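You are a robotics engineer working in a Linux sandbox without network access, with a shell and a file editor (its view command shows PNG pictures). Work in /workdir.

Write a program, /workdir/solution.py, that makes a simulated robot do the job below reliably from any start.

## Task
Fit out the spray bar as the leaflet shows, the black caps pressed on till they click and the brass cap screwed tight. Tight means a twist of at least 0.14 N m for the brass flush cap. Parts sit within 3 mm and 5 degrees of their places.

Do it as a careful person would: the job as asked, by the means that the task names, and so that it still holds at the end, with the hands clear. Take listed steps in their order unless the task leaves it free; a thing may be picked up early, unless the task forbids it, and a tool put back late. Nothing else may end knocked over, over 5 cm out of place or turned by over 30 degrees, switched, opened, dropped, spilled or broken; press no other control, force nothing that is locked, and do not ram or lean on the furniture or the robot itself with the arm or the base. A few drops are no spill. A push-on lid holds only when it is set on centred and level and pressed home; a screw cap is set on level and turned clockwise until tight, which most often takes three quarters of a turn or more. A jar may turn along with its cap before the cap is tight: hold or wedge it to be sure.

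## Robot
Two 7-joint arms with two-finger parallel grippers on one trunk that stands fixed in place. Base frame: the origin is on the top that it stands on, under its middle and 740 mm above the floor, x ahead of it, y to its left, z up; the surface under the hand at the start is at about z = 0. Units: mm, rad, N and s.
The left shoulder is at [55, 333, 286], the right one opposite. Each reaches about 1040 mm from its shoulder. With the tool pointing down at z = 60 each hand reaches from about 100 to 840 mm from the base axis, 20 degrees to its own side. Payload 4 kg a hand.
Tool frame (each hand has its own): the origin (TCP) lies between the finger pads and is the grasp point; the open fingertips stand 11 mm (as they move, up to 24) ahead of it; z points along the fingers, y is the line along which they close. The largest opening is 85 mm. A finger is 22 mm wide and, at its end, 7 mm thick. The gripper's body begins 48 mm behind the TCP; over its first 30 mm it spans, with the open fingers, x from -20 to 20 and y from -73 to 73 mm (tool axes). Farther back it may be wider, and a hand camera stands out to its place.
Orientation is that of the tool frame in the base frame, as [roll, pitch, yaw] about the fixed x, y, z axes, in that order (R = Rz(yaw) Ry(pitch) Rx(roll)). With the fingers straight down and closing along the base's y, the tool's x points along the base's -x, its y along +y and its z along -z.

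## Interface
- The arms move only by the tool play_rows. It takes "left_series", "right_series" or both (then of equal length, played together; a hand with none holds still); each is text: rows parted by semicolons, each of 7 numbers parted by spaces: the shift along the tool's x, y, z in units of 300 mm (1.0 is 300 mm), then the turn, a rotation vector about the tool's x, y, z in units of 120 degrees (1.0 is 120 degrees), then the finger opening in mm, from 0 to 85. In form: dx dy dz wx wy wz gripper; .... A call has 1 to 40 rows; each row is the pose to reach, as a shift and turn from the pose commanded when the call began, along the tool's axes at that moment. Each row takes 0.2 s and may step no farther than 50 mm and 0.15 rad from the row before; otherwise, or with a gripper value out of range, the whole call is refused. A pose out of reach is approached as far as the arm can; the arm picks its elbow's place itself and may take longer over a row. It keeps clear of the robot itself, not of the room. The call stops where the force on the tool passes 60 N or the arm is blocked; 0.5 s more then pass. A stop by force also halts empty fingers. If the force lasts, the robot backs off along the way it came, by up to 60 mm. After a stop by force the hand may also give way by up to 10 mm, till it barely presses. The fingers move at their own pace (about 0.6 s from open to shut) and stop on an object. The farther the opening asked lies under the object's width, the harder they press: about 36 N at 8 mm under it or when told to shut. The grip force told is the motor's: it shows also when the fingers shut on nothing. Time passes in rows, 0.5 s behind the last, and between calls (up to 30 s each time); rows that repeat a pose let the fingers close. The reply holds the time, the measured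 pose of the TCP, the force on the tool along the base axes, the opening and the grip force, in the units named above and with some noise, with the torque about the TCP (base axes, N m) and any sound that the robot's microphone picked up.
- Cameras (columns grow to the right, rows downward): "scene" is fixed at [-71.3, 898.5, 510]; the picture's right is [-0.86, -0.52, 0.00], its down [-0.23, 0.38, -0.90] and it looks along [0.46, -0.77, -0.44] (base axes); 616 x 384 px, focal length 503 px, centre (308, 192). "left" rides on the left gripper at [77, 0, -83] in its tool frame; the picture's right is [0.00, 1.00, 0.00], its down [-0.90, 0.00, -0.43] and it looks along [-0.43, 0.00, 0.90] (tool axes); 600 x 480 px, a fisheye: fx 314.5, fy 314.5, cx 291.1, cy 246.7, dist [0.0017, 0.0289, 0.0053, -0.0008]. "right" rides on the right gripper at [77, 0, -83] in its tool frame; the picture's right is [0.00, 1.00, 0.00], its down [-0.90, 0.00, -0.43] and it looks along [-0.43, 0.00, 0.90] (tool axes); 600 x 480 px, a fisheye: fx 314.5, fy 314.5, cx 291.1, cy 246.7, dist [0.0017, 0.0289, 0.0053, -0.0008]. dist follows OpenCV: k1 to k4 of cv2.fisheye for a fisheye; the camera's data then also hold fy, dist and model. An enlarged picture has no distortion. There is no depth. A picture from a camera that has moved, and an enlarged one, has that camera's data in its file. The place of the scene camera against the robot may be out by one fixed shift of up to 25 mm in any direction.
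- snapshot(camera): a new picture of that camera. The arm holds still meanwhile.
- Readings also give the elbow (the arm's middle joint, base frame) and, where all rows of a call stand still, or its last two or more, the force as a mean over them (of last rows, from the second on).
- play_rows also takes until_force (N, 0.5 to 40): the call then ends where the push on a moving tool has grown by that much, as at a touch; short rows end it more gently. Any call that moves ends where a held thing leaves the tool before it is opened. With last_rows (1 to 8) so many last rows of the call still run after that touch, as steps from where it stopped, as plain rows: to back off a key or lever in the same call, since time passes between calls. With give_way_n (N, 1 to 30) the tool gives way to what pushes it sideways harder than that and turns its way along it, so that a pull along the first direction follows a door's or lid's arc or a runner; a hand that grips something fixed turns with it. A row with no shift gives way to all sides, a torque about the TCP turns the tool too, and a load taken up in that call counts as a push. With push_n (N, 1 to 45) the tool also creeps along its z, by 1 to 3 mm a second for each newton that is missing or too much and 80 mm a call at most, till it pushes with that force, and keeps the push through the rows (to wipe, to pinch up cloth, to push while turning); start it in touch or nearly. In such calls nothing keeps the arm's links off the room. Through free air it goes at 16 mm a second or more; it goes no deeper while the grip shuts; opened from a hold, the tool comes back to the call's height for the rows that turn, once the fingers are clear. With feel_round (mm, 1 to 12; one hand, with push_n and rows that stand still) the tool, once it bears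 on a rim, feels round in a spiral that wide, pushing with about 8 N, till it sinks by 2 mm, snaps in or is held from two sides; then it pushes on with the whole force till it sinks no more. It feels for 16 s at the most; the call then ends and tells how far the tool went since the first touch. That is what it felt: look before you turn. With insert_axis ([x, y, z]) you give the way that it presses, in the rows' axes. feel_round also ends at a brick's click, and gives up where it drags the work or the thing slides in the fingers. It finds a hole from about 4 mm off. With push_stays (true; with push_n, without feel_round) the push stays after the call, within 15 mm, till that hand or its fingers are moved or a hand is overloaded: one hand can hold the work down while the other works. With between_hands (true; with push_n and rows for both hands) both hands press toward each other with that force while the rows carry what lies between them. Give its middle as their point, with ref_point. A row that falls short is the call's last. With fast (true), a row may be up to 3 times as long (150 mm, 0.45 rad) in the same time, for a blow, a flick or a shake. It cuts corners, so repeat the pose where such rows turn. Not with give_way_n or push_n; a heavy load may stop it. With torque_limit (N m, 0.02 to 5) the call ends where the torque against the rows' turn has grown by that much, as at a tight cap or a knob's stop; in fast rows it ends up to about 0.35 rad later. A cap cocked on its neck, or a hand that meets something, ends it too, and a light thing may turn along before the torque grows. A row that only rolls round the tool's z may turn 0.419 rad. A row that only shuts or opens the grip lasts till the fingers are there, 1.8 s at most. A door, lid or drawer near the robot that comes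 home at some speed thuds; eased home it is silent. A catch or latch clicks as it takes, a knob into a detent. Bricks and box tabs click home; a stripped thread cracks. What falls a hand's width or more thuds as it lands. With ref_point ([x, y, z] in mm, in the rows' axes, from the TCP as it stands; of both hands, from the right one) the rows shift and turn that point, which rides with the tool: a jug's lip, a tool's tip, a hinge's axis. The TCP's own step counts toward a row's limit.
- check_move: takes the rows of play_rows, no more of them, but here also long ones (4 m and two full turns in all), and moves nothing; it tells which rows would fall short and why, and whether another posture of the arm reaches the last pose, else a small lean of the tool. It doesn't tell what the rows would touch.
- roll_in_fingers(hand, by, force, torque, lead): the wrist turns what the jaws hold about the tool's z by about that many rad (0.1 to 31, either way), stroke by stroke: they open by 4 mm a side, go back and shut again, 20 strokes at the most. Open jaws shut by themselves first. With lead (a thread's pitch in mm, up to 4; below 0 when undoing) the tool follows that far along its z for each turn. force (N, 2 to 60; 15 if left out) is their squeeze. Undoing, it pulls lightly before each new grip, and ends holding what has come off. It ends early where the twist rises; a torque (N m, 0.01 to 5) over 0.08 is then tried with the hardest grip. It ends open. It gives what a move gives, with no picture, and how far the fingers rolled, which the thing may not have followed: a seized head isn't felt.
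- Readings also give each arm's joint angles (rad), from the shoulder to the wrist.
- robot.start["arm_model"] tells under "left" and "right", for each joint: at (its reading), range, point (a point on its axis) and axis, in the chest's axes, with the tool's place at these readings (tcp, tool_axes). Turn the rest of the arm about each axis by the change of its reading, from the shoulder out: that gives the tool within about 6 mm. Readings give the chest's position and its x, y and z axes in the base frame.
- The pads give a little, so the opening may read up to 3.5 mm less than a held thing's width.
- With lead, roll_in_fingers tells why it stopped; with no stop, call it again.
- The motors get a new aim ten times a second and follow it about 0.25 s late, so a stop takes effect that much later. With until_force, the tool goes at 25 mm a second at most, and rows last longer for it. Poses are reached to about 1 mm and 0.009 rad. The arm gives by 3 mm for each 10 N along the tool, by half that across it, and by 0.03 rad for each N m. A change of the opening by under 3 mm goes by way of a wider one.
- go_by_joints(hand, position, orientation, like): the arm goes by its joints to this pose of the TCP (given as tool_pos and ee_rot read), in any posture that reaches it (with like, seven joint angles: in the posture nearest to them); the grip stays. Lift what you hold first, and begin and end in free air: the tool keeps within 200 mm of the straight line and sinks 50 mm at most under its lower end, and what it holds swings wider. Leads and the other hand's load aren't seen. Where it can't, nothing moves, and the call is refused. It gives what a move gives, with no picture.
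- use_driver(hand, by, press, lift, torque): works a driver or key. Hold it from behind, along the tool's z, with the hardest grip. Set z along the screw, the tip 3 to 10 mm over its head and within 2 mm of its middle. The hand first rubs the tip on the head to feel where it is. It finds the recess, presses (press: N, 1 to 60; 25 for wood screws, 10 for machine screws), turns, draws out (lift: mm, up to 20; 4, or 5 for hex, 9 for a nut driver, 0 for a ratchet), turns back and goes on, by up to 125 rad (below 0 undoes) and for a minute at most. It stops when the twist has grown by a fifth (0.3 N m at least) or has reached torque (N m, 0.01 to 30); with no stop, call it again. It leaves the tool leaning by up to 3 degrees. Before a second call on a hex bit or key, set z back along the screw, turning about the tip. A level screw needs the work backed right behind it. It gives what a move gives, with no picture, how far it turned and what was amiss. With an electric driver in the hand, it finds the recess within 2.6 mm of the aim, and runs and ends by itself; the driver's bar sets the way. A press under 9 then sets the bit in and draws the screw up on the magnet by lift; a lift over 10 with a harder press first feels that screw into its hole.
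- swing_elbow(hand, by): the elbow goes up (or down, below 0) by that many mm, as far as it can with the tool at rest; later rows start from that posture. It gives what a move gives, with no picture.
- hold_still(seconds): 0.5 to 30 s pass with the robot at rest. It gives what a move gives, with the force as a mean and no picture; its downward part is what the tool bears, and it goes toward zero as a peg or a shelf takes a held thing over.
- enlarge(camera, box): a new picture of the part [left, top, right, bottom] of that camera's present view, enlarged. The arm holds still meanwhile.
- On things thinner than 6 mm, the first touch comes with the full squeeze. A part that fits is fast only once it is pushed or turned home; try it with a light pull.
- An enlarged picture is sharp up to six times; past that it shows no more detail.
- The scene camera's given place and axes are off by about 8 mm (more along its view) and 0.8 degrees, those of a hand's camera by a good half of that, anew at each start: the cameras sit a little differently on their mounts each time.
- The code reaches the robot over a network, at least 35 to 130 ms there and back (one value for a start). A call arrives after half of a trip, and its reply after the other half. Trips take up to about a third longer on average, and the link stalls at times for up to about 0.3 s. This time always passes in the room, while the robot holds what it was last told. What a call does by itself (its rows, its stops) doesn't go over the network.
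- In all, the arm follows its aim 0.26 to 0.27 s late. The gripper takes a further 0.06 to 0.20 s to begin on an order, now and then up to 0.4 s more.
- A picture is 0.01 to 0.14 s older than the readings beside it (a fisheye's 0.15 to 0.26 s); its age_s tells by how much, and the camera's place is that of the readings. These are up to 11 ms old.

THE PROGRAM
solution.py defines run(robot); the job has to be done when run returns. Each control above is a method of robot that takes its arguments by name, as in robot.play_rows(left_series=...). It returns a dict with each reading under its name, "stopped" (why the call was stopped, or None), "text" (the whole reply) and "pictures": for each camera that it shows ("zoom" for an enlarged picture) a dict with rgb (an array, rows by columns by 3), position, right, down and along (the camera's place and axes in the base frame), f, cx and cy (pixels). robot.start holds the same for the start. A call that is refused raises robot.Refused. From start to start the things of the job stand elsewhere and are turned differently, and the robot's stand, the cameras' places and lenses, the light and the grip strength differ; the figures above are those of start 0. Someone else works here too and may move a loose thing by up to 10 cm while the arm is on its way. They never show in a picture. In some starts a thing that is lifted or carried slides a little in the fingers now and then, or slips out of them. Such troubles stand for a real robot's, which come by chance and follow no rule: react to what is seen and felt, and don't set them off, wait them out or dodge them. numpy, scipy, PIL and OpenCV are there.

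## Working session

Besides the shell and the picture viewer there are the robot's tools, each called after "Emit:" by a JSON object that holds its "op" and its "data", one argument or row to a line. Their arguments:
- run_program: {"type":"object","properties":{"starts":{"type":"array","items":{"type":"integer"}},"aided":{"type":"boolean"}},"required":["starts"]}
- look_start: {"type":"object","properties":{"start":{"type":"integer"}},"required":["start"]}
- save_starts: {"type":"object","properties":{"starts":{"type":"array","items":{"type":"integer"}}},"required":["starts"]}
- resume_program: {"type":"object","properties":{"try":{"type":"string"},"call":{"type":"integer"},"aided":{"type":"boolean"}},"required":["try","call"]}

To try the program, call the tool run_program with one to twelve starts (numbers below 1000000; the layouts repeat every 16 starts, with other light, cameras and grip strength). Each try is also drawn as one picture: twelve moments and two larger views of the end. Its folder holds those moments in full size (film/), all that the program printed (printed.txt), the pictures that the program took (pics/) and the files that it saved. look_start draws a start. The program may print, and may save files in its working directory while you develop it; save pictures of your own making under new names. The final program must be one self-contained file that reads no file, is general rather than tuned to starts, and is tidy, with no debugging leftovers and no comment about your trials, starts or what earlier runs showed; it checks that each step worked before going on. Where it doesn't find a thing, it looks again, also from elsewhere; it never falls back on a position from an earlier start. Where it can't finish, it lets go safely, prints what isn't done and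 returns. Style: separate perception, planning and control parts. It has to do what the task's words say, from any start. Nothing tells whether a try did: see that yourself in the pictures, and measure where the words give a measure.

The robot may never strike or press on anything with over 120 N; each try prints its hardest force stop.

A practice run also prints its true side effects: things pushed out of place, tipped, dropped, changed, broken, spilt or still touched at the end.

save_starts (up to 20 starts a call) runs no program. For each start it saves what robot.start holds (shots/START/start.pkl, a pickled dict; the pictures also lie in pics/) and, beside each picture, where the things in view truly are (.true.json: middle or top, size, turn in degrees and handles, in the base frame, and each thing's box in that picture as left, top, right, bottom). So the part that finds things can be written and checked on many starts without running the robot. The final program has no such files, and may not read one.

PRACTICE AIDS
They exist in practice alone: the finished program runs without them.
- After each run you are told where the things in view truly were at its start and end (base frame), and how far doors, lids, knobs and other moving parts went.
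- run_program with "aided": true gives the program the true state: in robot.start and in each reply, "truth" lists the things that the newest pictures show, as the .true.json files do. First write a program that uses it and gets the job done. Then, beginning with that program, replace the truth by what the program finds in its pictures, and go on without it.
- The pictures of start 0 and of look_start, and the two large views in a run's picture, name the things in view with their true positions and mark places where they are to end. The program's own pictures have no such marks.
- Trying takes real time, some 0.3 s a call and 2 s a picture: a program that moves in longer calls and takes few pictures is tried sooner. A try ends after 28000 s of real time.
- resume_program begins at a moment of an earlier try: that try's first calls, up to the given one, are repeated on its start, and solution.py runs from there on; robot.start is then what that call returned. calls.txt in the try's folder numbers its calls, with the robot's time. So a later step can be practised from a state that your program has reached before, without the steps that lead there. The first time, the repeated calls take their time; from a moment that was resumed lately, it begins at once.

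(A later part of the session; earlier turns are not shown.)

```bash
    return part


def fit_quality(view, part):
    """From 0 to 1: how well the part's edges and its colour agree with the picture."""
    edges, scale = part_edges(view, part, 70), view.scale(part.middle)
    if len(edges.local) < 20:
        return 0.0
    offsets, strength = seek_edges(view, part.kind, edges, max(1.0 * scale, 2.5))
    on_edge = np.mean(strength * ramp(np.abs(offsets), max(0.7 * scale, 1.6), max(0.3 * scale, 0.8)))
    body = view.cover([part.place(piece) for piece in part.shape.coloured]) & (view.fingers == 0)
    coloured = view.looks(part.kind)[body].mean() if body.any() else 0.0
    return float(on_edge * ramp(coloured, 0.15, 0.6))


def slide_on_to_colour(view, part, reach):
    """The pixel shift that lays the part best on its colour, and how well it lies there."""
    scale = view.scale(part.middle)
    half = (part.shape.length + reach) * 2
    grid = corners(*[np.arange(-half, half + 1)] * 2, (0,))[:, 1::-1].reshape(int(2 * half + 1), -1, 2)
    centre = view.project(part.middle)
    picture = sample((view.looks(part.kind) - 0.5) * (view.fingers == 0), centre + grid * scale / 2)
    size = int(4 * part.shape.length) + 1
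    body = np.zeros((size, size), np.uint8)
    for piece in part.shape.coloured:
        pixels = (view.project(part.place(piece)) - centre) * 2 / scale + size // 2
        cv2.fillConvexPoly(body, cv2.convexHull(pixels.round().astype(np.int32)), 1)
    pattern = (1.6 * body - 0.6 * cv2.dilate(body, disc(5))).astype(np.float32)
    scores = cv2.matchTemplate(picture.astype(np.float32), pattern, cv2.TM_CCORR)
    _, best, _, at = cv2.minMaxLoc(scores)
    return (np.array(at) - (len(scores) - 1) / 2) * scale / 2, 2 * best / np.abs(pattern).sum()


def resting_prior(start, height_spread, tilt_spread):
    """A part keeps the height and the slope of the resting pose that it started from."""
    def prior(part):
        if abs(start.axis[2]) > 0.9:
            tilt = (part.axis - start.axis)[:2]
        else:
            tilt = (part.axis - start.axis)[2:] / 3
        return np.r_[(part.middle - start.middle) / [30, 30, height_spread], tilt / tilt_spread]
    return prior


def fit_resting_part(view, kind, spot, floor=0.0, reach=14):
    """The best fits, best first, of a part that rests near the spot at about the floor's height."""
    starts = []
    for part in resting_poses(kind, spot):
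        part = part.moved(np.eye(3), UP * floor)
        shift, score = slide_on_to_colour(view, part, reach)
        moved = view.on_plane(view.project(part.middle) + shift, part.middle[2]) - part.middle
        starts.append((score, part.moved(np.eye(3), moved)))
    best = max(score for score, _ in starts)
    chosen = starts[:2] + sorted(starts[2:], key=lambda s: -s[0])[:6]
    fits = []
    for score, start in chosen:
        if score > best - 0.25:
            part = refine([view], start, resting_prior(start, 3.0, 0.01))
            fits.append(Fit(part, fit_quality(view, part)))
    return sorted(fits, key=lambda fit: -fit.quality)


def fit_held_part(view, expected):
    """The fit of a part between the pads, which may have slid or swung from where it is expected."""
    tool = view.tool_rotation

    def prior(part):
        shift, tilt = (part.middle - expected.middle) @ tool, (part.axis - expected.axis) @ tool
        return np.r_[shift[[0, 2]] / 2.5, view.in_tool(part.middle)[1] / 0.5, tilt[1] / 0.01, tilt[[0, 2]] / 0.1]

    starts = []
    for swing in np.radians([0, -8, 8, -17, 17, -28, 28, -40, 40]):
        axis = turn(tool[:, 1] * swing) @ expected.axis
        part = Part(expected.kind, expected.middle - axis * expected.shape.length / 2, axis)
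        shift, score = slide_on_to_colour(view, part, 10)
        ray = view.rays(view.project(part.middle) + shift)
        across = ray * ((part.middle - view.place) @ ray) + view.place - part.middle
        starts.append((score, part.moved(np.eye(3), tool[:, [0, 2]] @ (across @ tool)[[0, 2]])))
    fits = []
    for start in [expected] + [part for _, part in sorted(starts, key=lambda s: -s[0])[:3]]:
        part = refine([view], start, prior, (1.5, 1.2, 1.0, 0.7, 0.6, 0.5))
        fits.append(Fit(part, fit_quality(view, part)))
    best = max(fits, key=lambda fit: fit.quality)
    return fits[0] if fits[0].quality > best.quality - 0.03 else best
EOF
python3 - <<'EOF'
import re
s=open('/workdir/src/2_perception.py').read()
s=s.replace("""        self._looks = {}

    def looks""","""        self._looks = {}

    @cached_property
    def fingers(self):
        return self.hand_cover().astype(np.float32)

    def looks""")
s=s.replace("""    hand = view.hand_cover().astype(np.float32)
    outlines = {k: view.project(lathe([(11, 0)], 12) + bar.port(k)) for k in ports}
    return [k for k, pixels in outlines.items() if view.within(pixels, 4).all() and sample(hand, pixels).max() == 0]""","""    outlines = {k: view.project(lathe([(11, 0)], 12) + bar.port(k)) for k in ports}
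    return [k for k, pixels in outlines.items()
            if view.within(pixels, 4).all() and sample(view.fingers, pixels).max() == 0]""")
open('/workdir/src/2_perception.py','w').write(s)
s=open('/workdir/src/1_geometry.py').read()
s=s.replace("from collections import namedtuple\n","from collections import namedtuple\nfrom functools import cached_property, lru_cache\n")
open('/workdir/src/1_geometry.py','w').write(s)
EOF
cat > dev/lib.py <<'EOF'
import glob,pickle,json,time,sys
for f in sorted(glob.glob('/workdir/src/*.py')): exec(compile(open(f).read(),f,'exec'))
from mont import mont
np.set_printoptions(precision=2,suppress=True,linewidth=170)
def draw(view,part,label='',crop=True,gain=1.3):
    c=view.project(part.middle); h=28*view.scale(part.middle); s=400/(2*h)
    M=np.array([[s,0,200-s*c[0]],[0,s,200-s*c[1]]])
    im=cv2.convertScaleAbs(cv2.warpAffine(view.rgb[:,:,::-1].copy(),M,(400,400),flags=cv2.INTER_CUBIC),alpha=gain)
    e=part_edges(view,part,70)
    for p,o in zip(e.pixels,e.on_outline): cv2.circle(im,tuple(np.round((p@M[:,:2].T+M[:,2])*8).astype(int)),10,(255,0,255) if o else (255,255,0),-1,16,3)
    for i,l in enumerate(label.split('\n')): cv2.putText(im,l,(3,15+16*i),0,.5,(0,255,255),1)
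    return im
def truth_of(i):
    T={}
    for c in ('scene','left','right'):
        for t in json.load(open(f'/workdir/shots/{i}/pics/000_{c}.true.json'))['things']: T[(t['name'],tuple(t['centre']))]=t
    return list(T.values())
KIND={'nozzle strainer':'strainer','red nozzle tip':'red tip','blue nozzle tip':'blue tip','yellow nozzle tip':'yellow tip','quick cap':'black cap','brass flush cap':'brass cap'}
EOF
cat > dev/t1.py <<'EOF'
from lib import *
s=pickle.load(open('../shots/8/start.pkl','rb'))
cam=Camera(s['pictures']['right']); cam.learn_table(s['pictures']['right']['rgb']); print(cam.table_tints)
L=pickle.load(open('../runs/003_start8/log.pkl','rb'))
V=[View(list(r['pictures'].values())[0],cam,85) for r in L if r['hand']=='right' and r['tag'] in('barz',)]
W=[View(list(r['pictures'].values())[0],cam,85) for r in L if r['hand']=='right' and r['tag'] in('bar',)]
t=time.time(); bar=find_bar([View(s['pictures']['right'],cam,85)]); print(bar.origin,bar.bearing,time.time()-t)
bar=orient_bar(W[9],bar); print(bar.origin,bar.bearing,[round(bore_depth(W[9],bar,k),2) for k in range(6)])
t=time.time(); m,bar,e=calibrate(V,bar,range(5)); print(m*[1,1,1,1e3,1e3,1e3],bar.origin,bar.bearing,e,time.time()-t)
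cam.mount=m
L=pickle.load(open('../runs/005_start8/log.pkl','rb')); ims=[]
K={'strainer':('strainer',[425,-21]),'tip':('blue tip',[273,-230]),'cap':('black cap',[357,-72]),'brass':('brass cap',[184,27])}
for r in L:
    n,w=r['tag'].split('_')
    if r['hand']!='right': continue
    v=View(list(r['pictures'].values())[0],cam,r['width']); t=time.time()
    if w=='over':
        F=fit_resting_part(v,K[n][0],np.array(K[n][1])+3.); f=F[0]; last=f.part
        print(r['tag'],f.part.foot,f.part.axis,[(round(x.quality,2),round(x.part.axis[2],1)) for x in F],round(time.time()-t,1)); ims.append(draw(v,f.part,r['tag']))
    if w=='shut': inh=last.moved(v.tool_rotation.T,-v.tool_rotation.T@v.tool_position); print('   exp',inh.foot,inh.axis)
    if w in('shut','held','above'):
        f=fit_held_part(v,inh.moved(v.tool_rotation,v.tool_position)); print(r['tag'],v.in_tool(f.part.foot),f.part.axis@v.tool_rotation,round(f.quality,2),round(time.time()-t,1))
        if w!='shut': ims.append(draw(v,f.part,r['tag']))
mont(ims,'../view/a.png',4,400)
EOF
cd dev; python3 t1.py
```

```text
[array([-0.  ,  0.18], dtype=float32)]
[309.  90.   0.] 1.5707963267948966 0.3487269878387451
[317.28  78.73   0.  ] 4.71238898038469 [np.float32(0.37), np.float32(1.01), np.float32(1.51), np.float32(1.28), np.float32(0.8), np.float32(0.1)]
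[-1.45  0.19 12.5   6.04 -0.66 -2.36] [315.48  80.87   0.  ] 4.7185265063457456 0.32007260377325847 2.4484283924102783
strainer_over [425.93 -21.95  -1.62] [-0.   -0.01  1.  ] [(0.8, np.float64(1.0)), (0.39, np.float64(-1.0)), (0.36, np.float64(0.2)), (0.32, np.float64(0.2)), (0.31, np.float64(0.2)), (0.27, np.float64(0.2)), (0.24, np.float64(0.2)), (0.21, np.float64(0.2))] 0.4
   exp [-0.83  0.25 44.68] [-0.01  0.   -1.  ]
strainer_shut [-0.95  0.03 44.26] [-0.02  0.01 -1.  ] 0.78 0.2
strainer_held [-1.02  0.03 44.28] [-0.02  0.01 -1.  ] 0.82 0.2
strainer_above [-0.86  0.05 44.09] [-0.02  0.01 -1.  ] 0.78 0.2Traceback (most recent call last):
  File "/workdir/dev/t1.py", line 18, in <module>
    F=fit_resting_part(v,K[n][0],np.array(K[n][1])+3.); f=F[0]; last=f.part
  File "/workdir/src/2_perception.py", line 578, in fit_resting_part
    shift, score = slide_on_to_colour(view, part, reach)
                   ~~~~~~~~~~~~~~~~~~^^^^^^^^^^^^^^^^^^^
  File "/workdir/src/2_perception.py", line 548, in slide_on_to_colour
    grid = corners(*[np.arange(-half, half + 1)] * 2, (0,))[:, 1::-1].reshape(int(2 * half + 1), -1, 2)
ValueError: cannot reshape array of size 51200 into shape (159,newaxis,2)
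```

View /workdir/view/a.png

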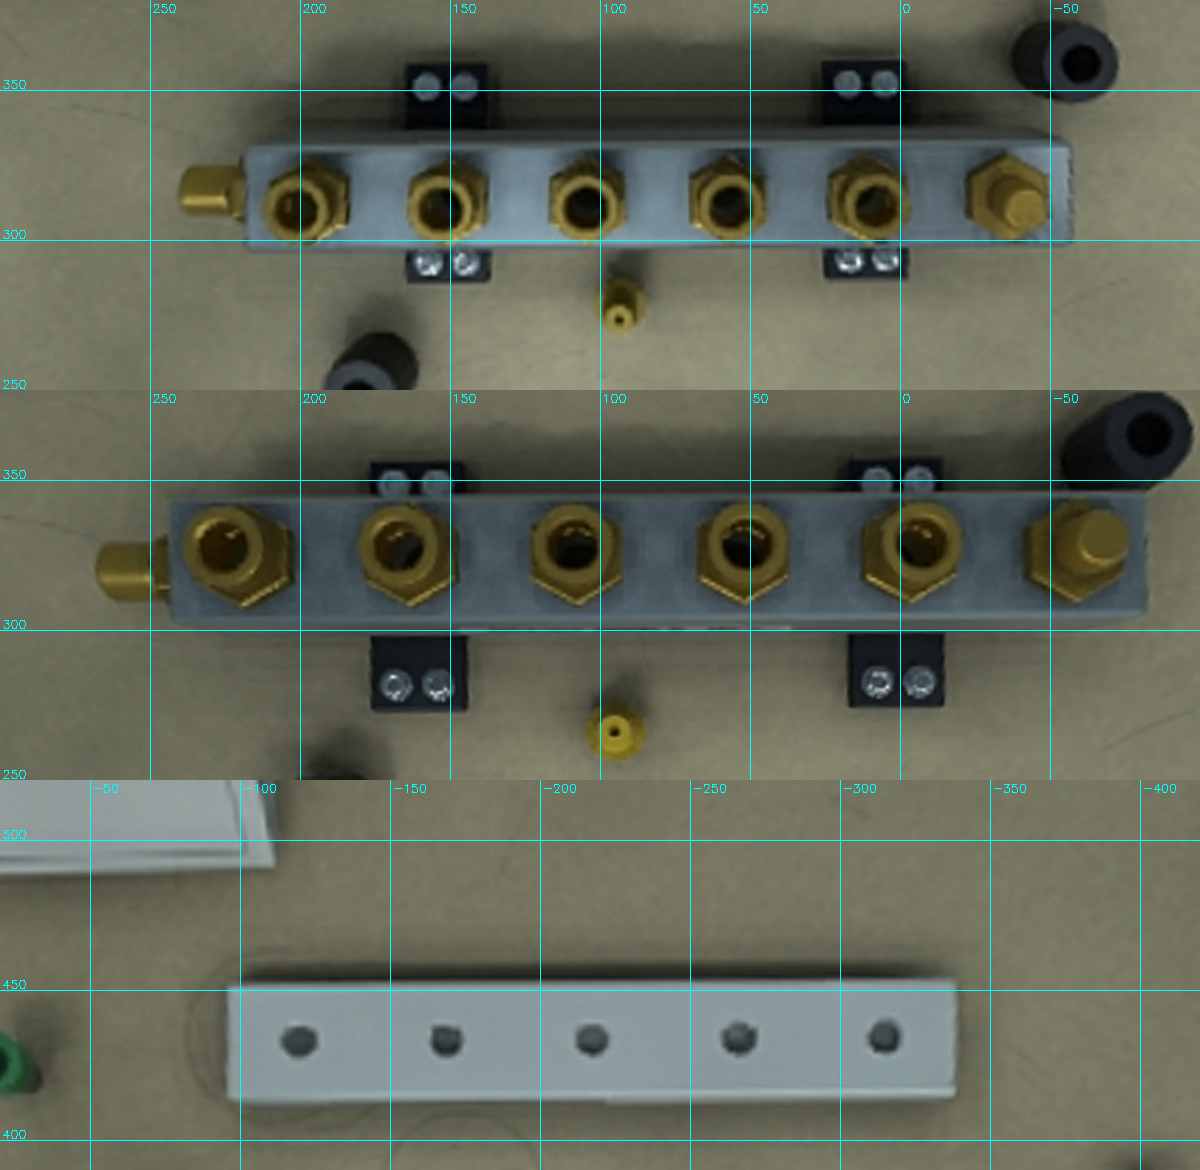

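```bash
cd /workdir && ls -la . src dev && cat src/1_geometry.py
```

```text
.:
total 48
drwxr-xr-x  9 agent agent 4096 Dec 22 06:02 .
drwxr-xr-x 22 root  root  4096 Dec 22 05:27 ..
drwxr-xr-x  2 agent agent 4096 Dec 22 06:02 dev
drwxr-xr-x  2 agent agent 4096 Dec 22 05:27 pics
drwxr-xr-x  6 agent agent 4096 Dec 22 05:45 runs
drwxr-xr-x 38 agent agent 4096 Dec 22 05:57 shots
-rw-r--r--  1 agent agent 7217 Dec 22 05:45 solution.py
drwxr-xr-x  2 agent agent 4096 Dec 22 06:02 src
drwxr-xr-x  3 agent agent 4096 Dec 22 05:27 start0
drwxr-xr-x  2 agent agent 4096 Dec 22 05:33 view

dev:
total 68
drwxr-xr-x 2 agent agent 4096 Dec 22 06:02 .
drwxr-xr-x 9 agent agent 4096 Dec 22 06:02 ..
-rw-r--r-- 1 agent agent 3341 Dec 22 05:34 base.py
-rw-r--r-- 1 agent agent 2348 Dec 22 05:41 cal1.py
-rw-r--r-- 1 agent agent 3076 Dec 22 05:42 cal2.py
-rw-r--r-- 1 agent agent 2732 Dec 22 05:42 cal3.py
-rw-r--r-- 1 agent agent  316 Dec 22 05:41 cal8.pkl
-rw-r--r-- 1 agent agent 1141 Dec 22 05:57 col.py
-rw-r--r-- 1 agent agent 1149 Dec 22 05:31 e1.py
-rw-r--r-- 1 agent agent 2956 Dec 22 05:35 e2.py
-rw-r--r-- 1 agent agent 1314 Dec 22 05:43 e3.py
-rw-r--r-- 1 agent agent 3876 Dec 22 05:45 e4.py
-rw-r--r-- 1 agent agent 3194 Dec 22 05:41 geo.py
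-rw-r--r-- 1 agent agent 1187 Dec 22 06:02 lib.py
-rw-r--r-- 1 agent agent  800 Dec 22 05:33 mont.py
-rw-r--r-- 1 agent agent  306 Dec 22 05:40 show.py
-rw-r--r-- 1 agent agent 1826 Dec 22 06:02 t1.py

src:
total 52
drwxr-xr-x 2 agent agent  4096 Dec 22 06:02 .
drwxr-xr-x 9 agent agent  4096 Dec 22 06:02 ..
-rw-r--r-- 1 agent agent  9828 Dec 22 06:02 1_geometry.py
-rw-r--r-- 1 agent agent 29789 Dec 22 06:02 2_perception.py
"""Fits out the spray bar: strainers, nozzle tips, black quick caps and the brass flush cap.

The file has four parts: the geometry of the things, perception, planning and control.
Lengths are in mm and angles in rad, in the base frame unless a name says otherwise.
"""
from collections import namedtuple
from functools import cached_property, lru_cache

import cv2
import numpy as np
from scipy.optimize import least_squares
from scipy.spatial import ConvexHull
from scipy.spatial.transform import Rotation

# ======================================================================================
# Geometry: the parts, the bar, the things around it and the hand
# ======================================================================================

UP = np.array([0.0, 0.0, 1.0])
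SIDE = {"left": 1.0, "right": -1.0}


def unit(v):
    return v / (np.linalg.norm(v, axis=-1, keepdims=True) + 1e-12)


def wrap(angle):
    return (angle + np.pi) % (2 * np.pi) - np.pi


def turn(vector):
    return Rotation.from_rotvec(vector).as_matrix()


def about_z(angle):
    c, s = np.cos(angle), np.sin(angle)
    return np.array([[c, -s, 0], [s, c, 0], [0, 0, 1]])


def level(angle):
    """The horizontal unit vector with this bearing."""
    return np.array([np.cos(angle), np.sin(angle), 0.0])


def frame_along(axis):
    """A rotation whose z column is the axis."""
    x = unit(np.cross([0, 1, 0] if abs(axis[1]) < 0.9 else [1, 0, 0], axis))
    return np.column_stack([x, np.cross(axis, x), axis])


def lathe(profile, count=36):
    """Points on the circles (radius, height) about the z axis."""
    a = np.arange(count) * 2 * np.pi / count
    return np.vstack([np.c_[r * np.cos(a), r * np.sin(a), np.full(count, h)] for r, h in profile])


def corners(xs, ys, zs):
    return np.array([[x, y, z] for x in xs for y in ys for z in zs], float)


class Solid:
    """A convex body. Its distance is never more than the true one."""

    def __init__(self, vertices):
        self.vertices = np.asarray(vertices, float)
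        self.planes = np.unique(ConvexHull(self.vertices).equations.round(6), axis=0)
        self.low, self.high = self.vertices.min(0), self.vertices.max(0)

    def distance(self, points):
        return (points @ self.planes[:, :3].T + self.planes[:, 3]).max(1)


class Shape:
    """A turned part, with heights counted from the end that points down when it is fitted.

    pieces: convex profiles of (radius, height); the first `plain` ones lack the part's colour.
    bores: (radius, from, to). rims: circles that show as edges. bands: (radius, from, to) where
    the fingers can hold it. lying: the slope of its axis and the height of its middle on its side.
    """

    def __init__(self, pieces, bores, rims, bands, lying, plain=0):
        self.pieces = [lathe(p) for p in pieces]
        self.coloured = self.pieces[plain:]
        self.profile = np.array([point for p in pieces for point in p], float)
        self.radius, self.length = self.profile.max(0)
        self.bores, self.rims, self.bands, self.lying = bores, rims, bands, lying

    def contains(self, points):
        r, h = np.hypot(points[..., 0], points[..., 1]), points[..., 2]
        inside = r < np.interp(h, self.profile[:, 1], self.profile[:, 0], left=0, right=0) - 0.2
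        for radius, low, high in self.bores:
            inside &= ~((r < radius + 0.2) & (h >= low) & (h <= high))
        return inside


STRAINER = Shape(
    pieces=[[(5.0, 0), (6.2, 1.8), (6.2, 19)], [(10, 19), (10, 28.5), (9.5, 29)]], plain=1,
    bores=[(5.0, 10, 29), (6.0, 28.2, 29)], rims=[(10, 19), (9.6, 29), (6, 29), (5, 28), (5, 0)],
    bands=[(10, 19, 29)], lying=(0.19, 9.0))
TIP = Shape(
    pieces=[[(3.7, 0), (4.7, 1.2), (4.7, 6)], [(10, 6), (10, 9)], [(6.5, 9), (6.5, 22.5), (5, 25.7)]],
    bores=[(1.8, 20, 26)], rims=[(10, 6), (10, 9), (5, 25.7), (1.8, 25.7), (3.7, 0)],
    bands=[(6.5, 9, 22.5), (10, 6, 9)], lying=(-0.26, 8.7))
QUICK_CAP = Shape(
    pieces=[[(14.3, 0), (15, 4), (15, 21), (13.5, 26)]],
    bores=[(10.8, 0, 23), (7, 23, 26)], rims=[(13.5, 26), (7, 26), (14.3, 0), (10.8, 0)],
    bands=[(15, 3, 22)], lying=(0.0, 15.0))
FLUSH_CAP = Shape(
    pieces=[[(13, 0), (13.3, 2), (13.3, 19.5), (12.4, 21)]],
    bores=[(8, 0, 17), (9, 0, 1)], rims=[(12.4, 21), (13, 0), (9, 0), (8, 1)],
    bands=[(13.3, 1.5, 19.5)], lying=(0.0, 13.3))

SHAPES = {"strainer": STRAINER, "red tip": TIP, "blue tip": TIP, "yellow tip": TIP,
          "black cap": QUICK_CAP, "brass cap": FLUSH_CAP}

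# The leaflet's steps: which part goes on which port, counted from the inlet.
STEPS = [
    {port: "strainer" for port in range(5)},
    dict(enumerate(["red tip", "blue tip", "yellow tip", "blue tip", "red tip"])),
    {port: "black cap" for port in range(5)},
    {5: "brass cap"},
]

# Heights over the table: of the top of what a part goes on to, and of its foot when it rests there.
Seat = namedtuple("Seat", "entry rest")
SEATS = {STRAINER: Seat(63.4, 44.4), TIP: Seat(73.4, 67.4),
         QUICK_CAP: Seat(93.0, 55.3), FLUSH_CAP: Seat(66.0, 59.0)}
CAP_HOME = 54.0


class Part:
    """One part, given by the middle of its foot and the axis from there to its top."""

    def __init__(self, kind, foot, axis=UP):
        self.kind, self.shape = kind, SHAPES[kind]
        self.foot, self.axis = np.array(foot, float), unit(np.array(axis, float))

    @property
    def middle(self):
        return self.foot + self.axis * self.shape.length / 2

    def place(self, local):
        return local @ frame_along(self.axis).T + self.foot

    def moved(self, rotation, shift):
        return Part(self.kind, rotation @ self.foot + shift, rotation @ self.axis)

    def lowest(self):
        return self.place(np.vstack(self.shape.pieces))[:, 2].min()

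    def solid(self):
        r = self.shape.radius
        return Solid(self.place(lathe([(r, 0), (r, self.shape.length)], 12)))


def resting_poses(kind, spot, bearings=16):
    """The ways in which a part can rest on the table with its middle over the spot."""
    shape = SHAPES[kind]
    slope, height = shape.lying
    ways = [(UP, shape.length / 2), (-UP, shape.length / 2)]
    ways += [(level(a) * np.cos(slope) + UP * np.sin(slope), height)
             for a in np.arange(bearings) * 2 * np.pi / bearings]
    return [Part(kind, np.r_[spot[:2], z] - axis * shape.length / 2, axis) for axis, z in ways]


class Bar:
    """The spray bar, given by its middle and the bearing from its inlet to its flush port."""

    PITCH, PORT_TOP = 46.0, 63.4
    PORT_RIMS = [(10.5, -0.5), (10.0, 0), (7.5, 0), (6.5, -1)]

    def __init__(self, x, y, bearing):
        self.origin, self.bearing = np.array([x, y, 0.0]), bearing

    def place(self, local):
        return local @ about_z(self.bearing).T + self.origin

    def port(self, index, z=PORT_TOP):
        return self.place(np.array([(index - 2.5) * self.PITCH, 0, z]))

    def body(self):
        boxes = [corners((-138, 138), (-17, 17), (0, 48)), corners((-166, -138), (-11, 11), (20, 44))]
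        return [Solid(self.place(b)) for b in boxes]

    def feet(self):
        return [Solid(self.place(corners((x - 16, x + 16), (-41, 41), (0, 9)))) for x in (-80, 80)]

    def column(self, index, radius, top):
        return Solid(lathe([(radius, 48), (radius, top)], 12) + self.port(index, 0))


RACK_SIZE = (240.0, 40.0, 24.0)
LEAFLET_WIDTH = 420.0


def rack_solid(x, y, bearing):
    length, width, height = RACK_SIZE
    box = corners((-length / 2, length / 2), (-width / 2, width / 2), (0, height))
    return Solid(box @ about_z(bearing).T + [x, y, 0])


def leaflet_solid(x, y, bearing):
    """The leaflet on its stand, from the middle of its front edge; it leans away along its own y."""
    section = [(-2, 0), (125, 268), (150, 268), (195, 0)]
    wedge = np.array([[s * LEAFLET_WIDTH / 2, d, z] for s in (-1, 1) for d, z in section])
    return Solid(wedge @ about_z(bearing).T + [x, y, 0])


def wall_solid(x, y, bearing):
    """The space well behind the leaflet, where the table ends."""
    return Solid(corners((-1500, 1500), (260, 600), (0, 1200)) @ about_z(bearing).T + [x, y, 0])


SHOULDERS = {hand: np.array([60.0, 330.0 * side, 286.0]) for hand, side in SIDE.items()}
ROBOT_SOLIDS = [Solid(lathe([(48, 0), (48, 130)], 12))] + [
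    Solid(lathe([(radius, low), (radius, high)], 12) + shoulder * [1, 1, 0])
    for shoulder in SHOULDERS.values() for radius, low, high in ((48, 0, 200), (62, 200, 350))]

# The hand camera's place and axes (right, down, along) in the tool frame, as drawn.
CAMERA_PLACE = np.array([77.0, 0.0, -82.7])
CAMERA_AXES = np.array([[0, 1, 0], [-0.9028, 0, -0.43], [-0.43, 0, 0.9028]]).T
PAD_HALF_WIDTH, PAD_LENGTH = 11.0, 37.0


def fingertip(opening):
    """How far the fingertips stand ahead of the TCP; they swing on links of 57 mm."""
    return np.sqrt(57.0 ** 2 - (opening / 2 - 5.3) ** 2) - 32.7


def finger_blocks(opening):
    """Pads, finger backs and links of both fingers as sets of eight corners in the tool frame."""
    y, z = opening / 2, fingertip(opening)
    one = [corners((-11, 11), (y, y + 7.5), (z - PAD_LENGTH - 3, z)),
           np.vstack([corners((-8, 8), (y + 7, y + 14), (z - 6,)), corners((-8, 8), (y + 7, y + 17.5), (z - 14,))]),
           corners((-9, 9), (y + 7, y + 18), (z - 40, z - 14)),
           np.vstack([corners((-19, 19), (y - 1, y + 26), (z - 38,)), corners((-19, 19), (y - 4, y + 42), (z - 56,))]),
           np.vstack([corners((-20, 20), (y - 4, y + 42), (z - 56,)), corners((-20, 20), (5, 72), (-70,))])]
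    return one + [block * [1, -1, 1] for block in one]


PALM = corners((-20, 20), (-70, 70), (-100, -48))
HAND_BLOCKS = [PALM, corners((-38, 38), (-42, 42), (-150, -75)), corners((40, 100), (-22, 22), (-135, -72)),
               corners((-62, 78), (-44, 44), (-230, -120)), corners((-46, 46), (-46, 46), (-355, -230))]
```

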